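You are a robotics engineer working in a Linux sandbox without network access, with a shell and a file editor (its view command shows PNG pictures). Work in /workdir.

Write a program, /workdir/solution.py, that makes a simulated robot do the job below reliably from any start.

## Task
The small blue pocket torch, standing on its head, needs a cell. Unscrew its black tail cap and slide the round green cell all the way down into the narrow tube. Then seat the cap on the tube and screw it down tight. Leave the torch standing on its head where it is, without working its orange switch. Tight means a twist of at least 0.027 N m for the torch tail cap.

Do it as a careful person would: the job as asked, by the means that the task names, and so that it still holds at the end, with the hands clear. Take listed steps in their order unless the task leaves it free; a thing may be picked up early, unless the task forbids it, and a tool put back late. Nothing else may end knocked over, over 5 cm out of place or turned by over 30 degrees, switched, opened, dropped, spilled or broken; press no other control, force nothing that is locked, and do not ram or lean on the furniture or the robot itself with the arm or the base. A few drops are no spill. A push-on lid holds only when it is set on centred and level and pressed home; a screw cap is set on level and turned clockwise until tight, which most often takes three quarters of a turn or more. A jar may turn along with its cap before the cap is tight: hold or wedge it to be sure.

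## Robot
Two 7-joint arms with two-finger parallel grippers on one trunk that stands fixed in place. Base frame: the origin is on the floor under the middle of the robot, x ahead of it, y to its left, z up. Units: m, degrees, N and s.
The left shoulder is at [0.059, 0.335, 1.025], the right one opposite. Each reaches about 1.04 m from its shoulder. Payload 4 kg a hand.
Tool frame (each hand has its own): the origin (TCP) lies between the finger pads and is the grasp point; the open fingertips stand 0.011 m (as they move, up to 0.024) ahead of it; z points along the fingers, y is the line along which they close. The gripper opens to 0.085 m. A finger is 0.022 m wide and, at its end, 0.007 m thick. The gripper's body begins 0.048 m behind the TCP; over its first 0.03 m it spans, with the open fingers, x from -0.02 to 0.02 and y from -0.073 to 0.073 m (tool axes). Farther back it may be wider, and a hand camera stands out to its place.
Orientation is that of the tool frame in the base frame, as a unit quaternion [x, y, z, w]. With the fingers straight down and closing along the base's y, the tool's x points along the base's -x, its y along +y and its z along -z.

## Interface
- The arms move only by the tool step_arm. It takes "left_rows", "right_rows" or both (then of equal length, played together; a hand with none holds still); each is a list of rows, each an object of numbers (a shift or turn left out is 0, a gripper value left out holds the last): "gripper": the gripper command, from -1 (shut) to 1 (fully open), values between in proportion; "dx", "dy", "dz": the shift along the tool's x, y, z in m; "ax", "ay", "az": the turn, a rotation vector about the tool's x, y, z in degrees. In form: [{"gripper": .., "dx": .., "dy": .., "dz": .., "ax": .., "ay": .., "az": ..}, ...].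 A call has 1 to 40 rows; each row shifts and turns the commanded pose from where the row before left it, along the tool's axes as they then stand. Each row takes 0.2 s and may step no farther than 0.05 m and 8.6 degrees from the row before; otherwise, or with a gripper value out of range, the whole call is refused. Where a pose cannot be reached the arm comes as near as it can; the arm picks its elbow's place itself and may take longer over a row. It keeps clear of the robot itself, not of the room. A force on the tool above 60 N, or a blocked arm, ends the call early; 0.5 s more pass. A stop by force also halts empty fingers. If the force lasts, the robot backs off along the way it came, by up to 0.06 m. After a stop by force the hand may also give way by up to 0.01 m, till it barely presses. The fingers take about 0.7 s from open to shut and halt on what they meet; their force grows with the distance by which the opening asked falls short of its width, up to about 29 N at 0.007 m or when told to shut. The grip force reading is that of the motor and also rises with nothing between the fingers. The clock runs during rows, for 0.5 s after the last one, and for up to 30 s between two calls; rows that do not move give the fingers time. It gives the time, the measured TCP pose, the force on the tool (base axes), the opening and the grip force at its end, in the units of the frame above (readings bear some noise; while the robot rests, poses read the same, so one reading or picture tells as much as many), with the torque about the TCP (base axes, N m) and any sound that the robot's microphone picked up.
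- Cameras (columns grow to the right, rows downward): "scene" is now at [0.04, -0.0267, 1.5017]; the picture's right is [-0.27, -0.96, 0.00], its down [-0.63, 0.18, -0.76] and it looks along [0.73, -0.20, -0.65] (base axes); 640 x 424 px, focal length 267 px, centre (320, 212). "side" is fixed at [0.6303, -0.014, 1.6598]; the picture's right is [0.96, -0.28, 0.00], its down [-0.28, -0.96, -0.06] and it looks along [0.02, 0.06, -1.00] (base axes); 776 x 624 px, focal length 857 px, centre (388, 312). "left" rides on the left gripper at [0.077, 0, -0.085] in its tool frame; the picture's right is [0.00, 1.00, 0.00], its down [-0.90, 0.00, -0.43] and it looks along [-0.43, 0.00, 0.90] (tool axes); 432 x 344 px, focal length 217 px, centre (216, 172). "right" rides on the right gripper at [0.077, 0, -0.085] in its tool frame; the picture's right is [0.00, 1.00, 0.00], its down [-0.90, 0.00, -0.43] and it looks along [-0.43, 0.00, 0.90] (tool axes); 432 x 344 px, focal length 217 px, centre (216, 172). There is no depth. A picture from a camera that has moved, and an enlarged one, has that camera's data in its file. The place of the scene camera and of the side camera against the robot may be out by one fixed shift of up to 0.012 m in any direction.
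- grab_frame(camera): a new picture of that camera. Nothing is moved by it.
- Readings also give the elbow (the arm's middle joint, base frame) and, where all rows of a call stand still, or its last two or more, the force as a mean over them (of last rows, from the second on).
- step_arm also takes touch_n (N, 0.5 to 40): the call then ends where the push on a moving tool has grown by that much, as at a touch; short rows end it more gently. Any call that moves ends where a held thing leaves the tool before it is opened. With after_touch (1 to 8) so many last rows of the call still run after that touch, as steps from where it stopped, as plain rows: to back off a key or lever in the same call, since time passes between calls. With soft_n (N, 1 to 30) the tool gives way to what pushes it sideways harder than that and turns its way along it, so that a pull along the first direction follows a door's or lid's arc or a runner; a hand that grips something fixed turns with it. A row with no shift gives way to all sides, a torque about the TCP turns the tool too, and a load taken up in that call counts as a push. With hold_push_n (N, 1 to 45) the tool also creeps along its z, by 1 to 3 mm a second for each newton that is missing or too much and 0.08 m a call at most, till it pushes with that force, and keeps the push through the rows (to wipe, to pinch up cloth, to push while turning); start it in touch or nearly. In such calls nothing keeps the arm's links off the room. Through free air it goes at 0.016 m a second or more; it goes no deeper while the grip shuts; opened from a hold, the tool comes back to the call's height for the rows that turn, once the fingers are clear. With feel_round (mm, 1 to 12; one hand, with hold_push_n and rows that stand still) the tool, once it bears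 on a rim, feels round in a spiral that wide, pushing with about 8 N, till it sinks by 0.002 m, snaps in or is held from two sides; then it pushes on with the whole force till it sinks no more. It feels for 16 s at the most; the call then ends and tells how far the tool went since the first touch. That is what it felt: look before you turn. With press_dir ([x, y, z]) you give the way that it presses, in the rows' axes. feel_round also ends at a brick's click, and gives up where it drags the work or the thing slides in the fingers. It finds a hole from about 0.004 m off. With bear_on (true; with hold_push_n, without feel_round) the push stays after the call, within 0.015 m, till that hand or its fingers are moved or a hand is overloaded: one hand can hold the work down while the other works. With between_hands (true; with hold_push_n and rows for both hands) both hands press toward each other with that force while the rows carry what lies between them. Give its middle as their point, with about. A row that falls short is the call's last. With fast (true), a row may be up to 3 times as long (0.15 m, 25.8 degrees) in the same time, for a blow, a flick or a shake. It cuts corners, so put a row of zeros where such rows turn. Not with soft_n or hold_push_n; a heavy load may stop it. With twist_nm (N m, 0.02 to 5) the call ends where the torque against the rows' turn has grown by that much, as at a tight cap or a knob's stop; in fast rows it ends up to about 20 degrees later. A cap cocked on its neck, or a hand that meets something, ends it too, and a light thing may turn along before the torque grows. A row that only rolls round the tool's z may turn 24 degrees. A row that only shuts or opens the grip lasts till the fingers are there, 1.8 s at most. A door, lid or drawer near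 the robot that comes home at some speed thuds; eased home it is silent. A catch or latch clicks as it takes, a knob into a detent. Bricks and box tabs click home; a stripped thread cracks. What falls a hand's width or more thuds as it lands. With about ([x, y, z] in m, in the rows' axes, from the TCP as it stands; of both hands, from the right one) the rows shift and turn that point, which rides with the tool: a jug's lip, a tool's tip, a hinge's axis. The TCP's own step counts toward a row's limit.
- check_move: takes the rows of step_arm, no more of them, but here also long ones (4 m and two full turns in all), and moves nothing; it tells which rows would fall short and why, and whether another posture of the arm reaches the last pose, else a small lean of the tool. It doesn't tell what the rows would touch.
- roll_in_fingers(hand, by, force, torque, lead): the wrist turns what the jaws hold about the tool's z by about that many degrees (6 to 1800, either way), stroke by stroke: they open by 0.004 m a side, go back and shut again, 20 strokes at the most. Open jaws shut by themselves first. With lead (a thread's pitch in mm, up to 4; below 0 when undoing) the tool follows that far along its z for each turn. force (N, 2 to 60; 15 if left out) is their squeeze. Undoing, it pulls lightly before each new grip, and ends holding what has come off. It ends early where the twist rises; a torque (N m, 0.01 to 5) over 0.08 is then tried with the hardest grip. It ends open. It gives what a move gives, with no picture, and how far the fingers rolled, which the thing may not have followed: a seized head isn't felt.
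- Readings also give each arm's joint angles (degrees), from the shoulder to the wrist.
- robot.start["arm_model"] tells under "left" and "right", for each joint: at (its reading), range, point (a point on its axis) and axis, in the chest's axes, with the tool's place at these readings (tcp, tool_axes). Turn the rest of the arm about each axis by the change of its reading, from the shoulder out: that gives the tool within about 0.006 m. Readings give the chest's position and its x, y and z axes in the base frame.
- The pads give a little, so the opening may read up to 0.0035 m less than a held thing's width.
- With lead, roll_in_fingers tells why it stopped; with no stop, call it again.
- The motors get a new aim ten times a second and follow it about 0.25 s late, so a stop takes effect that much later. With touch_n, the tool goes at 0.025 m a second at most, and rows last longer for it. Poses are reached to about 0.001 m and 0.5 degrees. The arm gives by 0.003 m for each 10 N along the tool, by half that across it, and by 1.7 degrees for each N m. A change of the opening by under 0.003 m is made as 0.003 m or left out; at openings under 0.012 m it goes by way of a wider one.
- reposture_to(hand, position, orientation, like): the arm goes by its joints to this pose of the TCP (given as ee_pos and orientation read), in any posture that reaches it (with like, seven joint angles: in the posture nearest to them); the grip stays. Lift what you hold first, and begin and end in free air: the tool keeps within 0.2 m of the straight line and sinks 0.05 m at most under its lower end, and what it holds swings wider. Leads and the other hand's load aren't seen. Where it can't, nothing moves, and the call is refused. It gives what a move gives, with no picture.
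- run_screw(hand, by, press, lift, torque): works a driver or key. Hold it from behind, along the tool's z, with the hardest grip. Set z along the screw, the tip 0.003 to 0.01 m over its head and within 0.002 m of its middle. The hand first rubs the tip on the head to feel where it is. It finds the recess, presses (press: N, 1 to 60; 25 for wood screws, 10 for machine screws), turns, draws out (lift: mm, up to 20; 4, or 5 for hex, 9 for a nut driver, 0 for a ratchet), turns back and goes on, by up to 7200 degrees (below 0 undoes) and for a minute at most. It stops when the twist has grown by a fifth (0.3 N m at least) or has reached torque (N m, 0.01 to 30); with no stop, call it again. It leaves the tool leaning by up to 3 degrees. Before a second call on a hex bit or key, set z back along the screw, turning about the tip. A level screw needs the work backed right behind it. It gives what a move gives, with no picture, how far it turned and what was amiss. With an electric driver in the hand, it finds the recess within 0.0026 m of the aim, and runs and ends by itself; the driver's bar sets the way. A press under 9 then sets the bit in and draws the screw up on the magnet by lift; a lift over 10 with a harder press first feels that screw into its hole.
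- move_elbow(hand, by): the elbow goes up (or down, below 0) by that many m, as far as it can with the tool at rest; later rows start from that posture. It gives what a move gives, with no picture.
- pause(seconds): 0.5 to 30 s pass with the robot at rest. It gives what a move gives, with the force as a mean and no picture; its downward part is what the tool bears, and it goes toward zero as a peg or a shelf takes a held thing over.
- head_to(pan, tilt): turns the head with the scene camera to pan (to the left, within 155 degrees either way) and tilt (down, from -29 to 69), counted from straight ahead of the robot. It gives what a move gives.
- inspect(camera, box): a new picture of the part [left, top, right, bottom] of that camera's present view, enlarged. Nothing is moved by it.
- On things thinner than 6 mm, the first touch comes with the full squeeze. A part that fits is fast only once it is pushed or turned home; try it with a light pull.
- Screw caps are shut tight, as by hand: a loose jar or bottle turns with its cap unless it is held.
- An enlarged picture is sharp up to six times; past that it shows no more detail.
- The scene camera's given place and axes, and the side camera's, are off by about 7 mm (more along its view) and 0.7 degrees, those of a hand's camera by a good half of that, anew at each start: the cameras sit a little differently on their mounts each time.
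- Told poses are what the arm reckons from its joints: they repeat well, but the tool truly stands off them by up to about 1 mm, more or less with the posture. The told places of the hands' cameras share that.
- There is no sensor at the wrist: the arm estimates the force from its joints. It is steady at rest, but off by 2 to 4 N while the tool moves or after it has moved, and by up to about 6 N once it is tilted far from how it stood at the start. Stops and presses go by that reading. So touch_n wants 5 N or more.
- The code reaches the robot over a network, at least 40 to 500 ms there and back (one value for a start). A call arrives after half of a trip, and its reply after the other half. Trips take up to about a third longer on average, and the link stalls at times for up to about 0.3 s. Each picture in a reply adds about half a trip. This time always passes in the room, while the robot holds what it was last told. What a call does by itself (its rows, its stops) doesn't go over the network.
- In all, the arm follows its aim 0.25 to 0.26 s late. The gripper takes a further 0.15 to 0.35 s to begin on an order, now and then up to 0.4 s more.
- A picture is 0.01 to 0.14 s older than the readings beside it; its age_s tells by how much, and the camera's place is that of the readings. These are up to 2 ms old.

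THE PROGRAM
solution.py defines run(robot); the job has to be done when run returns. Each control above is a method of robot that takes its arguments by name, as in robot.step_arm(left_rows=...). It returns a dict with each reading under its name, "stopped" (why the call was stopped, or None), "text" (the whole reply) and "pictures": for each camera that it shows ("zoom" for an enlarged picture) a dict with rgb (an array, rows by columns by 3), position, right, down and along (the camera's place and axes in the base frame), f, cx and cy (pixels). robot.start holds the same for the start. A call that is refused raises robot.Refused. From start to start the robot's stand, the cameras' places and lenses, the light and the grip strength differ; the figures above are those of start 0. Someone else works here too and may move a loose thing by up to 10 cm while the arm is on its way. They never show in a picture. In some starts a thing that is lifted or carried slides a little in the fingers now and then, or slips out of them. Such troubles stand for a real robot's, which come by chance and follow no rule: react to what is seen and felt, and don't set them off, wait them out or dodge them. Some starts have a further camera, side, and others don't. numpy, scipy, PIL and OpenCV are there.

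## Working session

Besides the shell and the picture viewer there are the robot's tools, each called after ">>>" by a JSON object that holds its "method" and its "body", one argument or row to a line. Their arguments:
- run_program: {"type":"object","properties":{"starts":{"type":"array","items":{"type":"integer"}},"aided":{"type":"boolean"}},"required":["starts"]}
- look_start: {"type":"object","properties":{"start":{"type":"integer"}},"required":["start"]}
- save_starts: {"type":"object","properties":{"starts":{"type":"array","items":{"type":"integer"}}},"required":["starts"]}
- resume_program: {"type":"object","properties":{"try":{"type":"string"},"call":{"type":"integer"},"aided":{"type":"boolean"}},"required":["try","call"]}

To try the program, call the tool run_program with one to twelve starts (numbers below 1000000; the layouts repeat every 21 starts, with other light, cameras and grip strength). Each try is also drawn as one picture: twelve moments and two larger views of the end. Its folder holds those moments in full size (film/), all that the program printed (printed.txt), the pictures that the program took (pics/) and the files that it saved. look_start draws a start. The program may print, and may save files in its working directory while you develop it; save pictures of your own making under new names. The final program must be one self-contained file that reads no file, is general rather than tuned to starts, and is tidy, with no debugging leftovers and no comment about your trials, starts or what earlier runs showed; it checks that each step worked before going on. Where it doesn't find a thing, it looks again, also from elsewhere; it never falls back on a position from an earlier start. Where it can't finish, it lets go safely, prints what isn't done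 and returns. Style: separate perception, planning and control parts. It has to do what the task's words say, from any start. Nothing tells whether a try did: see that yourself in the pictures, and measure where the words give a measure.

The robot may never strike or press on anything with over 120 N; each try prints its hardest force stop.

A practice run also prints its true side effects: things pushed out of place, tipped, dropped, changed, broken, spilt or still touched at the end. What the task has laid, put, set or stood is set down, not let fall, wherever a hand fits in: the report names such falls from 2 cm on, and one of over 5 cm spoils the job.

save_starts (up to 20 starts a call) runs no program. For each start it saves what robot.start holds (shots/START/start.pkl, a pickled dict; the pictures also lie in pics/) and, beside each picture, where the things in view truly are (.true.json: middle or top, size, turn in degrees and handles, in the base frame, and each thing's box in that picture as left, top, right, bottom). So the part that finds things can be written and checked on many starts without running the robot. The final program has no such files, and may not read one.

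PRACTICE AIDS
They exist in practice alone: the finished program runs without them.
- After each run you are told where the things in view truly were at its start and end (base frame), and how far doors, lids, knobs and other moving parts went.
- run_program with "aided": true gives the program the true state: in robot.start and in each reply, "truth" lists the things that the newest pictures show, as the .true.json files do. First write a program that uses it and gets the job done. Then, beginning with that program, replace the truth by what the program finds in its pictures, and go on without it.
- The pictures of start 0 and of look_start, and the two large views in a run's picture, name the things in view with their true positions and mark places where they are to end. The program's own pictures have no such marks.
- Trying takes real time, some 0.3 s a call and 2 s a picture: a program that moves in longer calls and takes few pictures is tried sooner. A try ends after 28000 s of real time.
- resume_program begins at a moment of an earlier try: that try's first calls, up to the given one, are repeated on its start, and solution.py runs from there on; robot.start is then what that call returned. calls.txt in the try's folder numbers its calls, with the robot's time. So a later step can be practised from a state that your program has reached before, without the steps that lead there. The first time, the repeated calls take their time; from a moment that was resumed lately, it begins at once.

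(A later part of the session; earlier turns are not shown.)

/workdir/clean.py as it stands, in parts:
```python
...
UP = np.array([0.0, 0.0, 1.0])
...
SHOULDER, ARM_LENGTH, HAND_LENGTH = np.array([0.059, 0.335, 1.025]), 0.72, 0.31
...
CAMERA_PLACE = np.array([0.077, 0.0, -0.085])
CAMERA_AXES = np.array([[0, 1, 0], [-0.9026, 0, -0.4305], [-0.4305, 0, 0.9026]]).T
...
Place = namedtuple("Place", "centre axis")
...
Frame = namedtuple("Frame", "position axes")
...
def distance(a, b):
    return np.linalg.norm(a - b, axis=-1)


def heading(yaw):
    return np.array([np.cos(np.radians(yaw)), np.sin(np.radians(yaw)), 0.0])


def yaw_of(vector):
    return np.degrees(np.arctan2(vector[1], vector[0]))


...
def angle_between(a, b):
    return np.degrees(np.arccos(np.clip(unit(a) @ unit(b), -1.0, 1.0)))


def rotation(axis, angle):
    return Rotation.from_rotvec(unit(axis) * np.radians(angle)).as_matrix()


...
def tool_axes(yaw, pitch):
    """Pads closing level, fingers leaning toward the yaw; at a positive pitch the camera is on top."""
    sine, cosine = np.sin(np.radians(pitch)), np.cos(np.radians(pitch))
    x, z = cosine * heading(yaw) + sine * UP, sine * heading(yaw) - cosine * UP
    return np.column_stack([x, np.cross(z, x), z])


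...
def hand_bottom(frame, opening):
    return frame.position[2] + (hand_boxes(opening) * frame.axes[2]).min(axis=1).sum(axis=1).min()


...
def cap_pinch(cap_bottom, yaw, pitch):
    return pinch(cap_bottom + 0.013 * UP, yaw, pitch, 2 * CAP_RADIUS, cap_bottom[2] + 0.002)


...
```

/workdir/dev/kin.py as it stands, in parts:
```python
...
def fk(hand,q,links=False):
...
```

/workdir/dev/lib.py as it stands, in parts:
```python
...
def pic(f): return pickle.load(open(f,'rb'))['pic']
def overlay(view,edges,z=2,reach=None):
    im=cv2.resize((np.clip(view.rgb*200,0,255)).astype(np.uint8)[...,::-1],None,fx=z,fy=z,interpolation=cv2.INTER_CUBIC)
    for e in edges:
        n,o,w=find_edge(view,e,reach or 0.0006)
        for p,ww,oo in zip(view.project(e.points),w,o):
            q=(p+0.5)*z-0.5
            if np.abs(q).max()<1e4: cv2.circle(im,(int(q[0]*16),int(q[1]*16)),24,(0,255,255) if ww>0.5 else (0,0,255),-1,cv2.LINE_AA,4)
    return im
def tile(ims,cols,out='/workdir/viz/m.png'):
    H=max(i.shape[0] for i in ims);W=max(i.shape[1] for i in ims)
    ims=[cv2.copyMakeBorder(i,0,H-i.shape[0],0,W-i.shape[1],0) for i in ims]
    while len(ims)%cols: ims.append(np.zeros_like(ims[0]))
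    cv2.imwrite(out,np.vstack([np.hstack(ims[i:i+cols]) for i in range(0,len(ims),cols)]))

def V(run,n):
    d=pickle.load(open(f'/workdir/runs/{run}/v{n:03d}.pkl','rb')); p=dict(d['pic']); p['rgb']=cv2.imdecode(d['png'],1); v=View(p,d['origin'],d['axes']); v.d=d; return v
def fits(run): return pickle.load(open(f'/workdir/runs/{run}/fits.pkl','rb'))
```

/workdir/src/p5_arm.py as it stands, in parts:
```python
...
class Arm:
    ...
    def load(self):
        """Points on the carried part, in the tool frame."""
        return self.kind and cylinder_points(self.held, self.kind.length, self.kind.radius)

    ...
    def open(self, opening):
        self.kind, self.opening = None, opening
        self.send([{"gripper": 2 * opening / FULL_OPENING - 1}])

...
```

```bash
cd /workdir; cut -c1-190 runs/020_start3/log.txt | grep -v calibrate | sed -n '10,75p'; echo; cut -c1-190 runs/020_start4/log.txt | grep -v calibrate | sed -n '10,50p'
```

```text
  33.4 steady_torch() -> None elbows 1.10 1.25 q7 144.6 51.8 v11 cpu1.4
         ring_share v12 0.000
         ring_share v12 0.000
  33.4 tube_state() -> covered  v12 cpu0.0
  40.5   feel_to(F[726.4 101.  863.1] [ 0.  0. 30.]) -> 0  v12 cpu0.0
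  40.5  reach_cap(True [0. 0. 0.]) -> None Stroke(pitch=30, low=0, high=75) v12 cpu0.1
  73.5  cap_comes_off() -> False  v12 cpu0.0
  83.9  cap_comes_off() -> True  v12 cpu0.0
  85.7  feel_to(F[730.3  96.  881.1] [75. 75. 30.] 8) -> 0  v12 cpu0.0
  85.7 unscrew() -> None elbows 1.10 1.21 q7 144.7 64.9 v12 cpu0.2
  89.7  feel_to(F[712.2  28.4 786.1] [75. 75. 30.] 5) -> 0  v12 cpu0.0
         hollow_look v13 0.093
  92.5  study(right cap [713.5  33.4 766.2]) -> True [713.5  32.8 767.2] ax(y-180 t180.0) T [713.  32. 768.] y-74.0 t0 v13 cpu0.4
  92.5 put_down(right F[712.2  28.4 787.1] [75. 75. 30.]) -> None elbows 1.10 1.23 q7 144.7 80.6 v13 cpu0.5
         ring_share v14 0.000
         ring_share v14 0.000
  92.5 tube_state() -> empty  v14 cpu0.0
  92.5 steady_torch() -> None elbows 1.10 1.23 q7 144.7 80.6 v14 cpu0.0
         ring_share v15 0.000
         ring_share v15 0.000
  92.5 tube_state() -> empty  v15 cpu0.0
  96.5  study(right cell [711.2 -52.6 766.5]) -> True [710.3 -49.4 766.2] ax(y-90 t90.0) T [710. -50. 767.] y90.0 t0 v16 cpu0.2
 100.2  feel_to(F[710.2 -79.7 782.7] [89.8 89.8 55. ]) -> 0  v16 cpu0.0
 101.8 pick_up(right cell G(y90 p55 w0.014 c0.79)) -> None elbows 1.10 1.15 q7 144.8 117.6 v16 cpu0.2
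 108.6   anchor(v17 <function open_torch_edges at 0x7fd624b0) -> None q0.23 [-0.3  0.1 -0.4] v18 cpu0.1
 108.6   anchor(v18 <function open_torch_edges at 0x7fd624b0) -> None q0.23 [-0.9 -0.4  0.2] v18 cpu0.1
 108.6  see_held(cell) -> [732.9 101.  873.5] ax(y175 t0.4) q0.40 off [ 1.2  0.  38.3] T [732. 100. 872.] y43.0 t90 v18 cpu0.3
 111.2   anchor(v19 <function open_torch_edges at 0x7fd624b0) -> None q0.16 [-0.2  0.1 -0.2] v20 cpu0.0
 111.2   anchor(v20 <function open_torch_edges at 0x7fd624b0) -> None q0.15 [-0.8 -0.4  0.3] v20 cpu0.0
 111.2  see_held(cell) -> [731.8 100.7 864.1] ax(y15 t0.3) q0.44 off [ 0.1 -0.4 28.9] T [731. 100. 862.] y113.0 t90 v20 cpu0.3
 111.2 bring_over_mouth(cell [..] 0.004) -> None elbows 1.10 1.28 q7 144.8 146.3 v20 cpu0.6
 114.7 feel_to(F[716.   96.6 862.7] [195.   15.   34.6]) -> 0  v20 cpu0.0
         ring_share v21 0.688
         ring_share v21 0.000
 117.7 tube_state() -> covered  v21 cpu0.0
Setback: the cell didn't slide all the way down.
 119.6 steady_torch() -> None elbows 1.10 1.28 q7 144.8 145.9 v21 cpu0.0
         ring_share v22 0.636
         ring_share v22 0.000
 119.6 tube_state() -> covered  v22 cpu0.0
 123.5 release_torch() -> None  v22 cpu0.0
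Setback: something lies on the tube.
 134.8  see_torch(left) -> 0.001196 [731.4  99.9 834.8] q0.07 T [730. 100. 798.] y-89.0 t0 v24 cpu0.8
 140.9   search_torch() -> [749.5 110.  818.4]  v27 cpu0.4
 140.9  see_torch(left) -> EXC  v27 cpu1.0
 140.9 steady_torch() -> EXC  v27 cpu1.9
Setback: the torch wasn't where it had been.
 147.7  see_torch(left) -> 0.02662 [731.3  99.9 835. ] q0.11 T [730. 100. 798.] y-89.0 t0 v29 cpu0.5
 150.7  see_torch(left) -> 0.00113 [731.4 101.1 835.1] q0.49 T [730. 100. 798.] y-89.0 t0 v31 cpu0.4
 153.4  see_torch(left) -> 0.0005023 [731.2 101.4 835.5] q0.47 T [730. 100. 798.] y-89.0 t0 v32 cpu0.2
 173.7   search_torch() -> EXC  v41 cpu1.6
 173.7  see_torch(left) -> EXC  v41 cpu2.3
 173.7 steady_torch() -> EXC  v41 cpu3.4
Setback: the torch wasn't found.
 174.7 steady_torch() -> None elbows 1.15 1.42 q7 144.9 88.5 v41 cpu0.0
         ring_share v42 0.109
         ring_share v42 0.000
 174.7 tube_state() -> covered  v42 cpu0.0
 178.6 release_torch() -> None  v42 cpu0.0
Setback: something lies on the tube.
 203.2   search_torch() -> EXC  v51 cpu1.7
 203.2  see_torch(left) -> EXC  v51 cpu2.4
 203.2 steady_torch() -> EXC  v51 cpu2.5
Setback: the torch wasn't found.
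 227.7   search_torch() -> EXC  v60 cpu2.1
 227.7  see_torch(left) -> EXC  v60 cpu2.7

  28.8 steady_torch() -> None elbows 1.12 1.27 q7 153.4 130.4 v12 cpu1.5
         ring_share v13 0.000
         ring_share v13 0.000
  28.8 tube_state() -> covered  v13 cpu0.0
  34.1   feel_to(F[675.3  98.5 863. ] [ 0.  0. 30.]) -> 0  v13 cpu0.0
  34.1  reach_cap(True [0. 0. 0.]) -> None Stroke(pitch=30, low=0, high=75) v13 cpu0.1
  38.2 unscrew() -> EXC  v13 cpu0.1
Setback: the right arm fell short.
  40.5 steady_torch() -> None elbows 1.12 1.08 q7 153.4 175.7 v13 cpu0.0
         ring_share v14 0.000
         ring_share v14 0.002
  40.5 tube_state() -> covered  v14 cpu0.0
        check_move: right hand would fall short: row 8 (row 8: joint 7 at its end (1 is at the shoulder); short by 0.001 m and 13.0 degrees; another posture of the arm re
        check_move: right hand would fall short: row 8 (row 8: joint 7 at its end (1 is at the shoulder); short by 0.0 m and 3.0 degrees; another posture of the arm reach
        check_move: right hand would fall short: row 7, 8 (row 7: joint 7 at its end (1 is at the shoulder); short by 0.0 m and 4.0 degrees; another posture of the arm re
        check_move: right hand would fall short: row 6, 7 (row 6: joint 7 at its end (1 is at the shoulder); short by 0.002 m and 14.0 degrees; another posture of the arm
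        check_move: right hand would fall short: row 8 (row 8: joint 7 at its end (1 is at the shoulder); short by 0.002 m and 10.0 degrees; another posture of the arm re
  45.8   feel_to(F[673.4  99.8 862.9] [-10. -10.  38.]) -> 0  v14 cpu0.0
  45.8  reach_cap(True [0.  0.  0.4]) -> None Stroke(pitch=38, low=-10, high=65) v14 cpu0.2
  67.7  cap_comes_off() -> False  v14 cpu0.0
  77.7  cap_comes_off() -> False  v14 cpu0.0
  87.4  cap_comes_off() -> True  v14 cpu0.0
  88.7  feel_to(F[677.5  92.  880.4] [65. 65. 38.] 8) -> 0  v14 cpu0.0
  88.7 unscrew() -> None elbows 1.12 1.09 q7 153.4 174.9 v14 cpu0.3
  92.3  feel_to(F[658.8  24.6 785.4] [60. 60. 38.] 5) -> 0  v14 cpu0.0
         hollow_look v15 0.098
  94.8  study(right cap [662.4  30.9 766.1]) -> True [659.7  30.  767.1] ax(y-180 t180.0) T [660.  31. 768.] y-20.0 t0 v15 cpu0.3
  94.8 put_down(right F[658.8  24.6 786.4] [60. 60. 38.]) -> None elbows 1.12 1.06 q7 153.4 162.5 v15 cpu0.4
         ring_share v16 0.000
         ring_share v16 0.000
  94.8 tube_state() -> empty  v16 cpu0.0
  94.8 steady_torch() -> None elbows 1.12 1.06 q7 153.4 162.5 v16 cpu0.0
         ring_share v17 0.000
         ring_share v17 0.000
  94.8 tube_state() -> empty  v17 cpu0.0
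        check_move: right hand would fall short: row 1, 2, 3, 4, 5, 6, 7, 8, 9, 10, 11 (row 1: joint 7 at its end (1 is at the shoulder); short by 0.033 m and 11.0 degree
        check_move: right hand would fall short: row 1, 2, 3, 4, 5, 6, 7, 8, 9, 10, 11 (row 1: joint 7 at its end (1 is at the shoulder); short by 0.033 m and 11.0 degree
        check_move: right hand would fall short: row 1, 2, 3, 4, 5, 6, 7 (row 1: joint 7 at its end (1 is at the shoulder); short by 0.026 m and 10.0 degrees; another pos
        check_move: right hand would fall short: row 1, 2, 3, 4, 5, 6 (row 1: joint 7 at its end (1 is at the shoulder); short by 0.027 m and 10.0 degrees; another postur
        check_move: right hand would fall short: row 1, 2, 3, 4, 5, 6 (row 1: joint 7 at its end (1 is at the shoulder); short by 0.027 m and 10.0 degrees; another postur
  98.7   study(right cell [660.6 -54.2 766.4]) -> True [659.3 -51.9 766.1] ax(y-90 t90.0) T [660. -50. 767.] y90.0 t0 v18 cpu0.2
```

```bash
cd /workdir/dev; cat > d2.py <<'E'
from lib import *
r='020_start3'; F=fits(r); ims=[]
for n,e in ((13,None),(14,mouth_edges),(17,open_torch_edges),(18,open_torch_edges),(19,open_torch_edges),(20,open_torch_edges),(21,mouth_edges),(24,open_torch_edges),(31,open_torch_edges),(32,open_torch_edges),(33,open_torch_edges),(42,mouth_edges)):
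    v=V(r,n); fs=[f for f in F if f[0]==[n] and e and f[2]==e.__name__]
    if fs:
        f=max(fs,key=lambda f:f[4]); print(n,f[4],f[3][0]*1000); ims.append(overlay(v,e(Place(*f[3]),v.origin),1))
    else: ims.append(overlay(v,[],1))
tile(ims,4)
E
python d2.py; grep -n "T \[" ../runs/020_start3/log.txt | cut -c1-150 | sed -n '14,40p'
```

```text
14 0.35353535413742065 [730.36 102.27 836.51]
17 0.23445115983486176 [731.37 101.13 834.77]
18 0.23137715458869934 [730.77 100.65 835.45]
19 0.16081474721431732 [731.5  101.11 834.99]
20 0.15330812335014343 [730.83 100.6  835.56]
21 0.2442939579486847 [730.13 102.87 837.  ]
24 0.5150383114814758 [731.41  99.92 834.79]
31 0.49325481057167053 [731.44 101.06 835.14]
32 0.4690137505531311 [731.21 101.38 835.45]
33 0.4036683142185211 [731.06 101.41 835.48]
42 0.1428571492433548 [729.13 104.12 839.28]
66: 150.7  see_torch(left) -> 0.00113 [731.4 101.1 835.1] q0.49 T [730. 100. 798.] y-89.0 t0 v31 cpu0.4
67: 153.4  see_torch(left) -> 0.0005023 [731.2 101.4 835.5] q0.47 T [730. 100. 798.] y-89.0 t0 v32 cpu0.2
123: 404.8  see_torch(left) -> 0.06554 [700.9 159.4 834.4] q0.57 T [700. 160. 798.] y-84.0 t0 v125 cpu0.6
```

View /workdir/viz/m.png

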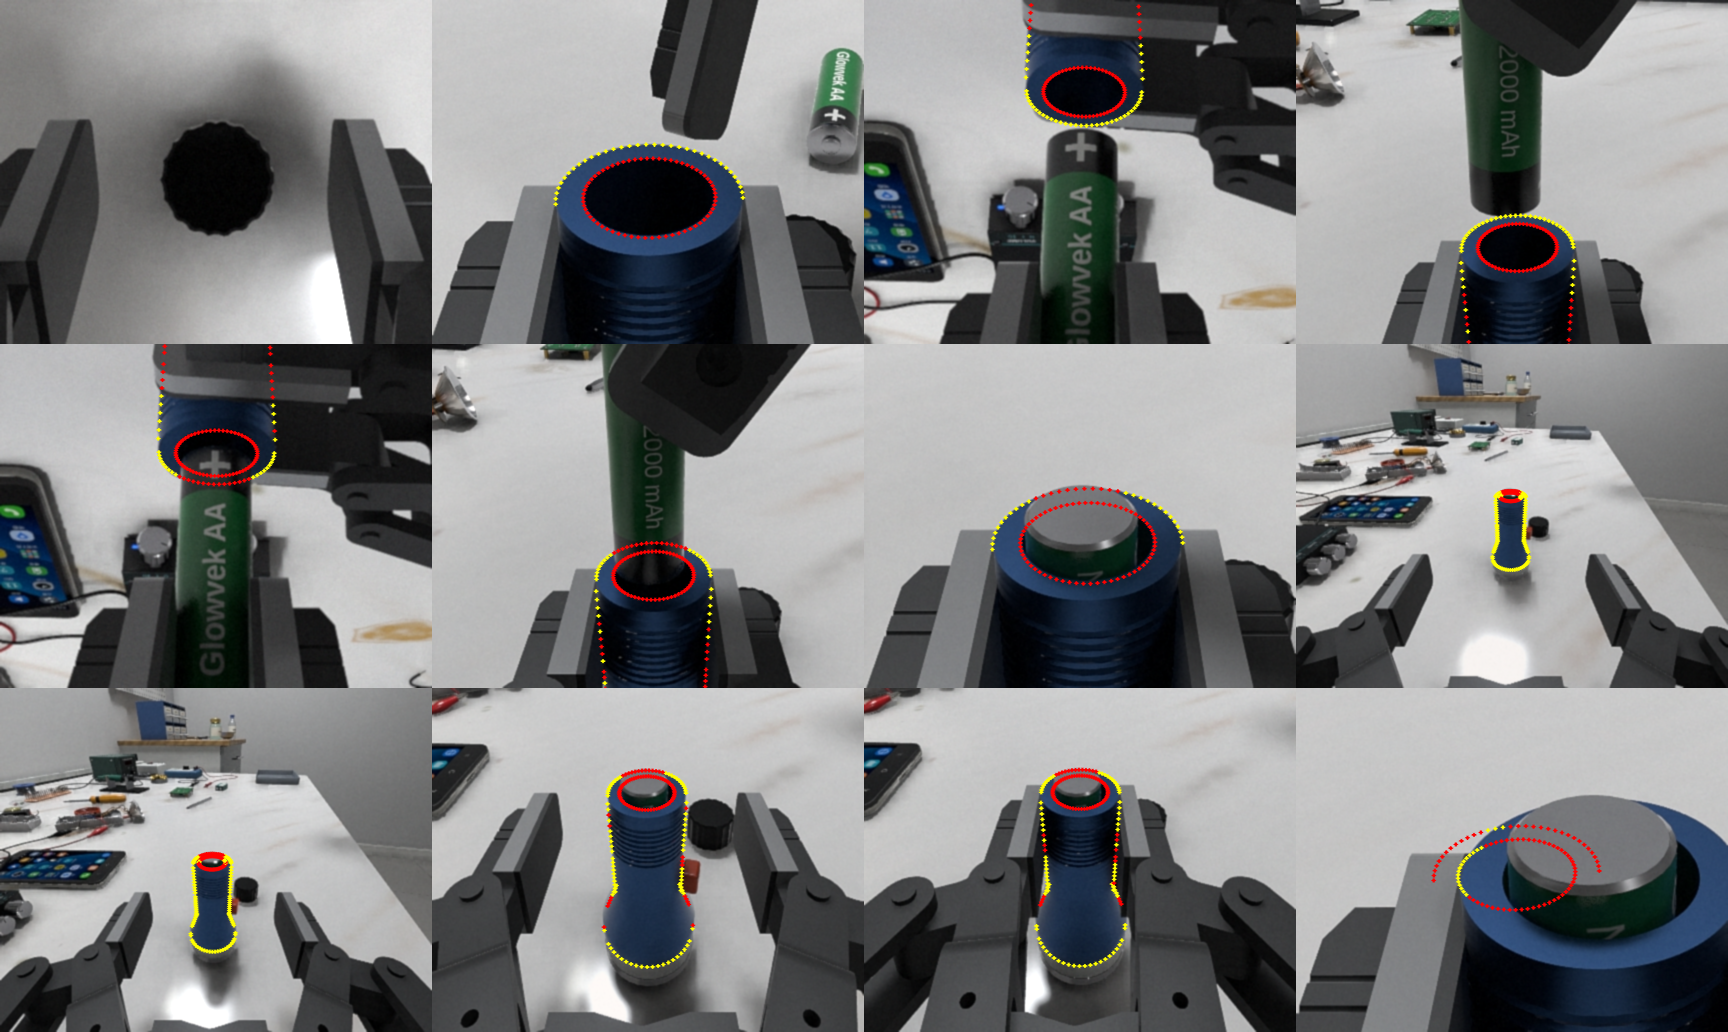

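```bash
cd /workdir/dev; cat kin.py; python - <<'E'
import pickle,numpy as np
s=pickle.load(open('../shots/0/start.pkl','rb'))
np.set_printoptions(precision=3,suppress=True)
m=s['arm_model']['right']; print(type(m)); 
import json; print(json.dumps(m,default=lambda a:np.asarray(a).tolist())[:1800])
print([k for k in s])
E
cut -c1-190 ../runs/020_start4/log.txt | grep -v calibrate | sed -n '1,10p'
```

```text
import numpy as np, pickle
from scipy.spatial.transform import Rotation as Rot
from scipy.optimize import least_squares
S=pickle.load(open('/workdir/shots/0/start.pkl','rb'))
CH=np.array(S['chest position'])
def fk(hand,q,links=False):
    m=S['arm_model'][hand]; R=np.eye(3); t=np.zeros(3); pts=[]
    for p,a,q0,qi in zip(m['point'],m['axis'],m['at'],q):
        p=np.array(p); a=np.array(a)/np.linalg.norm(a)
        pts.append(R@p+t+CH)
        Ri=Rot.from_rotvec(a*np.radians(qi-q0)).as_matrix()
        t=R@(p-Ri@p)+t; R=R@Ri
    P=R@np.array(m['tcp'])+t+CH; M=R@np.array(m['tool_axes']).T
    return (P,M,pts) if links else (P,M)
def ik(hand,P,M,q0=None):
    m=S['arm_model'][hand]; q0=np.array(m['at'] if q0 is None else q0,float); rg=np.array(m['range'])
    def res(q):
        p,r=fk(hand,q); return np.r_[(p-P)*1000,np.degrees(Rot.from_matrix(r@M.T).as_rotvec())*5,(q-q0)*0.002]
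    s=least_squares(res,np.clip(q0,rg[:,0]+.1,rg[:,1]-.1),bounds=(rg[:,0],rg[:,1]))
    return s.x,np.linalg.norm(s.fun[:3]),np.linalg.norm(s.fun[3:6])/5
def aim(az,tilt,up=True):
    a,t=np.radians(az),np.radians(tilt)
    z=np.array([np.sin(t)*np.cos(a),np.sin(t)*np.sin(a),-np.cos(t)])
    x=np.array([np.cos(t)*np.cos(a),np.cos(t)*np.sin(a),np.sin(t)])*(1 if up else -1)
    return np.c_[x,np.cross(z,x),z]
if __name__=='__main__':
    np.set_printoptions(precision=1,suppress=True)
    for T in [(0.73,0.1),(0.68,0.1),(0.73,0.05)]:
        for h in ('left','right'):
            q,e,a=ik(h,np.array([*T,0.86]),aim(60 if h=='right' else -60,0)); print(T,h,'vertical',q,round(e,1),round(a,1))
        for az in (-90,-70,-50):
            q,e,a=ik('left',np.array([*T,0.82]),aim(az,80)); print('  hold',az,q,round(e,1),round(a,1))
        for az in (0,30,60,90):
          for up in (True,False):
            q,e,a=ik('right',np.array([*T,0.86]),aim(az,30,up)); print('  cap',az,up,q,round(e,1),round(a,1))
<class 'dict'>
{"at": [-0.92, 29.95, -36.23, 74.97, 17.45, 80.43, 145.57], "range": [[-175.0, 175.0], [-126.0, 126.0], [-175.0, 175.0], [2.0, 145.0], [-175.0, 175.0], [-117.0, 117.0], [-175.0, 175.0]], "point": [[0.06, -0.33, -0.1284], [0.0599, -0.3354, 0.0], [0.1648, -0.3434, 0.1823], [0.2667, -0.3399, 0.3664], [0.4331, -0.2185, 0.3341], [0.5191, -0.1592, 0.3167], [0.5194, -0.159, 0.1492]], "axis": [[0.0, 0.0, 1.0], [0.016, 0.9999, 0.0], [-0.4992, 0.008, -0.8664], [-0.4991, 0.8148, 0.2951], [-0.8135, -0.5578, 0.1643], [-0.5656, 0.8247, -0.0007], [-0.002, -0.0006, 1.0]], "slides": [false, false, false, false, false, false, false], "tcp": [0.5197, -0.1589, 0.0072], "tool_axes": [[-1.0, -0.0003, -0.002], [-0.0003, 1.0, 0.0006], [0.002, 0.0006, -1.0]]}
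['stopped', 'text', 'time', 'left_ee_pos', 'left_orientation', 'left_ft_force', 'left_wrist_torque', 'left_width', 'left_gripper_force', 'left_joint angles', 'left_elbow', 'right_ee_pos', 'right_orientation', 'right_ft_force', 'right_wrist_torque', 'right_width', 'right_gripper_force', 'right_joint angles', 'right_elbow', 'chest position', 'chest axes', 'head pan, tilt', 'pictures', 'arm_model']
   1.6  search_torch() -> [683.2 108.1 831.3]  v3 cpu0.3
   7.0  see_torch(right) -> 0.01121 [680.8  98.  835.4] q0.86 T [680. 100. 798.] y-90.0 t0 v4 cpu0.3
  11.3  study(right cell [660.3 -59.2 766.4]) -> True [660.6 -54.2 766.4] ax(y-90 t90.0) T [660. -50. 767.] y90.0 t0 v6 cpu0.2
  11.3 survey() -> None elbows 1.39 1.29 q7 142.7 -11.5 v6 cpu1.1
  19.3  see_torch(left) -> 0.0009557 [680.3  98.6 836. ] q0.91 T [680. 100. 798.] y-90.0 t0 v8 cpu0.2
  20.9  see_torch(left) -> 0.0005352 [680.3  99.1 835.9] q0.95 T [680. 100. 798.] y-90.0 t0 v9 cpu0.3
  22.4  see_torch(left) -> 0.0003846 [680.4  99.1 835.5] q0.85 T [680. 100. 798.] y-90.0 t0 v10 cpu0.2
  24.3  see_torch(left) -> 0.0002337 [680.2  98.9 835.5] q0.74 T [680. 100. 798.] y-90.0 t0 v11 cpu0.3
  28.8  see_torch(right) -> 0.0006794 [680.5  98.5 835.1] q0.56 T [680. 100. 798.] y-90.0 t0 v12 cpu0.2
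  28.8 steady_torch() -> None elbows 1.12 1.27 q7 153.4 130.4 v12 cpu1.5
```

```bash
cd /workdir/dev; cat > d3.py <<'E'
from lib import *
import kin
from scipy.optimize import least_squares
np.set_printoptions(precision=0,suppress=True)
def sol(hand,F,ez,q0):
    def res(q):
        p,r,pts=kin.fk(hand,q,True); return np.r_[(p-F.position)*1000,np.degrees(Rotation.from_matrix(r@F.axes.T).as_rotvec())*5,(pts[3][2]-ez)*100,(q-q0)*0.002]
    s=least_squares(res,q0); return s.x,np.linalg.norm(s.fun[:6]),kin.fk(hand,s.x,True)[2][3]
m=np.array([0.70,0.1,0.836])
def view(t,span,slant,yaw):
    ax=tool_axes(yaw,25.5+slant); return Frame(t-ax@(span*CAMERA_AXES[:,2]+CAMERA_PLACE),ax)
P={'view40y30':view(m-.03*UP,.23,40,30),'top':view(m+[-.04,-.06,-.076],.38,0,0),'view32y45':view(m-.02*UP,.19,32,45),'view32y0':view(m-.02*UP,.19,32,0),
 'cap0':cap_pinch(m,0,30),'cap75':cap_pinch(m,75,30),'park75':cap_pinch(m+[-.02,-.07,-.076],75,30),'cell90':Frame(m+[-.02,-.18,-.055],tool_axes(90,55)),'ins195':Frame(m+[-.015,0,.03],tool_axes(195,-35)),'back':Frame(m+[-.1,-.25,.16],tool_axes(60,40))}
for k,F in P.items():
    print(k)
    for ez in (1.35,1.25,1.15,1.05,0.95):
        q0=np.array([10,60,-70,70,0,50,(60 if 'ins' not in k else 150)],float)
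        q,e,el=sol('right',F,ez,q0); print('   ',ez,q,round(e,1),np.round(el*100))
E
python d3.py
```

```text
view40y30
    1.35 [ 39.  47.   2. 118.  -8. -51.   1.] 0.4 [ 30. -14. 131.]
    1.25 [  9.  58. -43. 117. -20. -60.  42.] 0.0 [ 41. -28. 125.]
    1.15 [ -2.  73. -66. 117. -23. -70.  67.] 0.0 [ 46. -35. 115.]
    1.05 [ -6.  87. -81. 117. -21. -78.  85.] 0.0 [ 48. -38. 105.]
    0.95 [ -6. 101. -95. 117. -18. -84. 102.] 0.0 [ 47. -38.  95.]
top
    1.35 [ 52.  39.  25.  61.  -2.  61. -35.] 0.0 [ 23. -12. 135.]
    1.25 [ 71.  57.  86.  62. -56.  77.  -6.] 0.0 [ 19.   0. 125.]
    1.15 [ 68.  72. 117.  62. -85.  96.  -0.] 0.0 [ 22.   4. 115.]
    1.05 [  54.   86.  156.   61. -126.  121.   -9.] 0.0 [ 32.  -0. 105.]
    0.95 [  43.   89. -180.   61.  203.  130.  -25.] 1.2 [ 38.  -6. 103.]
view32y45
    1.35 [ 27.  47.   2. 106.  32. -33. -18.] 0.3 [ 34. -20. 131.]
    1.25 [ -3.  58. -46. 105. -14. -27.  54.] 0.0 [ 41. -36. 125.]
    1.15 [-12.  74. -70. 105. -36. -38.  94.] 0.0 [ 45. -43. 115.]
    1.05 [-15.  87. -86. 105. -41. -50. 114.] 0.0 [ 46. -45. 105.]
    0.95 [ -13.  101. -102.  105.  -41.  -63.  131.] 0.0 [ 46. -44.  95.]
view32y0
    1.35 [ 55.  53.   2.  89. -86. -42.  47.] 0.7 [ 26.  -6. 128.]
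    1.25 [ 36.  58. -32.  88. -72. -64.  52.] 0.0 [ 35. -13. 125.]
    1.15 [ 23.  73. -65.  88. -54. -88.  64.] 0.0 [ 43. -18. 115.]
    1.05 [  20.   87.  -86.   88.  -37. -102.   77.] 0.0 [ 46. -20. 105.]
    0.95 [  21.  101. -105.   88.  -18. -111.   94.] 0.0 [ 45. -19.  95.]
cap0
    1.35 [ 43.  57.   2.  56.  24.  47. -55.] 1.2 [ 32.  -9. 125.]
    1.25 [ 47.  57.  13.  56.  12.  45. -49.] 0.0 [ 31.  -7. 125.]
    1.15 [ 66.  72.  75.  57. -60.  58. -14.] 0.0 [ 23.   3. 115.]
    1.05 [ 66.  86. 107.  57. -91.  77. -10.] 0.0 [ 24.   5. 105.]
    0.95 [  57.  100.  147.   56. -127.   98.  -18.] 0.0 [30.  1. 95.]
cap75
    1.35 [ 26.  59.   3.  51. -31.  54.  66.] 1.6 [ 39. -18. 124.]
    1.25 [ 26.  60.   3.  50. -31.  54.  65.] 0.2 [ 39. -18. 124.]
    1.15 [  6.  74. -68.  49.  49.  59.  29.] 0.0 [ 46. -30. 115.]
    1.05 [   6.   87. -106.   49.   88.   76.   21.] 0.0 [ 48. -30. 105.]
    0.95 [  19.  101. -157.   50.  135.   99.   29.] 0.0 [ 46. -21.  95.]
park75
    1.35 [ 20.  59.   2.  68. -40.  43.  83.] 1.2 [ 40. -21. 124.]
    1.25 [ 20.  59.   2.  67. -40.  43.  83.] 0.1 [ 40. -21. 124.]
    1.15 [ -4.  73. -60.  66.  46.  44.  31.] 0.0 [ 46. -37. 115.]
    1.05 [ -7.  87. -89.  66.  78.  61.  19.] 0.0 [ 48. -39. 105.]
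    0.95 [  -3.  101. -116.   66.  102.   80.   18.] 0.0 [ 47. -37.  95.]
cell90
    1.35 [  1.  68.   2.  66. -65.  67. 129.] 2.5 [ 45. -33. 118.]
    1.25 [  0.  69.   2.  65. -65.  68. 129.] 1.1 [ 45. -33. 118.]
    1.15 [-13.  73. -30.  64. -34.  54. 115.] 0.0 [ 45. -43. 115.]
    1.05 [-24.  87. -68.  63.  18.  50.  85.] 0.0 [ 44. -51. 105.]
    0.95 [-26. 101. -96.  63.  54.  61.  66.] 0.0 [ 43. -52.  95.]
ins195
    1.35 [ 41.  51.   2.  71.  27.  28. 134.] 0.6 [ 31. -12. 129.]
    1.25 [ 22.  58. -40.  70.  74.  46. 110.] 0.0 [ 39. -21. 125.]
    1.15 [ 12.  74. -76.  69. 103.  70. 108.] 0.0 [ 45. -25. 115.]
    1.05 [  13.   87. -101.   69.  124.   87.  115.] 0.0 [ 47. -25. 105.]
    0.95 [  20.  101. -130.   70.  149.  102.  129.] 0.0 [ 45. -20.  95.]
back
    1.35 [-37.  40. -63.  97.  10.  33.  43.] 0.0 [ 27. -50. 135.]
    1.25 [-42.  59. -89.  97.  53.  46.   9.] 0.0 [ 32. -58. 125.]
    1.15 [ -39.   74. -107.   97.   73.   64.   -3.] 0.0 [ 36. -59. 115.]
    1.05 [ -31.   87. -125.   97.   88.   85.   -8.] 0.0 [ 41. -56. 105.]
    0.95 [ -15.  101. -153.   98.  106.  113.   -6.] 0.0 [ 46. -45.  95.]
```

```bash
cd /workdir/dev; python - <<'E'
exec(open('d3.py').read().split("def view")[0])
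def axs(b,l,t): return rotation(np.cross(heading(b),UP),l)@tool_axes(b+t,0)
for mx in (0.68,0.73):
 m=np.array([mx,0.1,0.836])
 for span in (0.2,0.3):
  for b,l,t in ((45,30,90),(45,30,-90),(45,22,-120),(45,30,0),(15,30,90),(75,30,-90),(30,22,150)):
    ax=axs(b,l,t); F=Frame(m-0.03*UP-ax@(span*CAMERA_AXES[:,2]+CAMERA_PLACE),ax); c=ax@CAMERA_AXES[:,2]
    d=distance(F.position-0.31*ax[:,2],SHOULDER*[1,-1,1])
    out=[sol('right',F,ez,np.array([10,60,-70,70,0,50,t*.8]))for ez in (1.33,1.2)]
    print(mx,span,(b,l,t),'slant %.0f look %.0f d %.2f'%(angle_between(c,-UP),yaw_of(c),d),*[f"{q[4:]} {e:.1f}" for q,e,_ in out], 'bottom %.0f'%(1000*(hand_bottom(F,.085)-m[2])))
E
```

```text
0.68 0.2 (45, 30, 90) slant 39 look 1 d 0.57 [-15.  28. 115.] 0.0 [80. 55. 56.] 0.0 bottom 18
0.68 0.2 (45, 30, -90) slant 39 look 89 d 0.58 [-18.  29. -62.] 0.0 [  78.   55. -122.] 0.0 bottom 18
0.68 0.2 (45, 22, -120) slant 41 look 80 d 0.63 [ -10.   46. -101.] 0.3 [  68.   65. -141.] 0.0 bottom 29
0.68 0.2 (45, 30, 0) slant 5 look 45 d 0.58 [-16.  30.  26.] 0.0 [ 78.  55. -32.] 0.0 bottom 43
0.68 0.2 (15, 30, 90) slant 39 look -29 d 0.59 [21. 34. 48.] 0.1 [91. 70. 17.] 0.0 bottom 18
0.68 0.2 (75, 30, -90) slant 39 look 119 d 0.64 [-33.  52. -19.] 0.6 [ 41.  54. -60.] 0.0 bottom 18
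0.68 0.2 (30, 22, 150) slant 46 look 13 d 0.62 [  1.  44. 143.] 0.2 [ 76.  69. 106.] 0.0 bottom 33
0.68 0.3 (45, 30, 90) slant 39 look 1 d 0.55 [52. 44. 61.] 0.0 [86. 72. 48.] 0.0 bottom 97
0.68 0.3 (45, 30, -90) slant 39 look 89 d 0.57 [ 36.  42. -96.] 0.0 [  80.   68. -116.] 0.0 bottom 97
0.68 0.3 (45, 22, -120) slant 41 look 80 d 0.61 [  26.   54. -119.] 0.0 [  76.   79. -141.] 0.0 bottom 104
0.68 0.3 (45, 30, 0) slant 5 look 45 d 0.61 [32. 47. -7.] 0.0 [ 82.  73. -28.] 0.0 bottom 142
0.68 0.3 (15, 30, 90) slant 39 look -29 d 0.60 [54. 56. 25.] 0.0 [96. 87. 16.] 0.0 bottom 97
0.68 0.3 (75, 30, -90) slant 39 look 119 d 0.67 [-30.  66. -21.] 0.5 [ 47.  70. -56.] 0.0 bottom 97
0.68 0.3 (30, 22, 150) slant 46 look 13 d 0.58 [ 48.  57. 110.] 0.0 [85. 85. 96.] 0.0 bottom 103
0.73 0.2 (45, 30, 90) slant 39 look 1 d 0.61 [-17.  35. 117.] 0.3 [70. 53. 67.] 0.0 bottom 18
0.73 0.2 (45, 30, -90) slant 39 look 89 d 0.62 [-18.  36. -61.] 0.3 [  68.   52. -109.] 0.0 bottom 18
0.73 0.2 (45, 22, -120) slant 41 look 80 d 0.67 [-10.  53. -99.] 0.9 [  56.   64. -128.] 0.0 bottom 29
0.73 0.2 (45, 30, 0) slant 5 look 45 d 0.63 [-16.  37.  27.] 0.3 [ 68.  53. -19.] 0.0 bottom 43
0.73 0.2 (15, 30, 90) slant 39 look -29 d 0.63 [16. 38. 55.] 0.4 [84. 66. 27.] 0.0 bottom 18
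0.73 0.2 (75, 30, -90) slant 39 look 119 d 0.68 [-31.  60. -23.] 1.5 [ 20.  59. -44.] 0.0 bottom 18
0.73 0.2 (30, 22, 150) slant 46 look 13 d 0.66 [ -1.  50. 147.] 0.7 [ 67.  66. 118.] 0.0 bottom 33
0.73 0.3 (45, 30, 90) slant 39 look 1 d 0.59 [36. 42. 77.] 0.0 [83. 70. 57.] 0.0 bottom 97
0.73 0.3 (45, 30, -90) slant 39 look 89 d 0.61 [  9.  43. -74.] 0.0 [  75.   66. -107.] 0.0 bottom 97
0.73 0.3 (45, 22, -120) slant 41 look 80 d 0.65 [-11.  58. -94.] 0.1 [  71.   77. -131.] 0.0 bottom 104
0.73 0.3 (45, 30, 0) slant 5 look 45 d 0.65 [-13.  50.  23.] 0.0 [ 77.  71. -17.] 0.0 bottom 142
0.73 0.3 (15, 30, 90) slant 39 look -29 d 0.63 [21. 48. 50.] 0.0 [93. 83. 24.] 0.0 bottom 97
0.73 0.3 (75, 30, -90) slant 39 look 119 d 0.71 [-30.  75. -25.] 2.2 [ 25.  75. -41.] 0.0 bottom 97
0.73 0.3 (30, 22, 150) slant 46 look 13 d 0.62 [ 31.  54. 125.] 0.0 [ 83.  82. 105.] 0.0 bottom 103
```

```bash
cd /workdir/dev; cat > d2.py <<'E'
from lib import *
ims=[]
for f in ('015_start0/a_zoom','015_start1/a_zoom','011_start3/b_rightzoom'):
    ims.append(np.asarray(pic(f'../runs/{f}.pkl')['rgb'])[...,::-1])
ims.append(cv2.imdecode(V('020_start3',13).d['png'],1)[...,::-1]); ims.append(cv2.imdecode(V('020_start4',15).d['png'],1)[...,::-1])
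tile([(255*(im/255.)**0.5).astype(np.uint8) for im in ims],3)
E
python d2.py
```

```text
(no output)
```

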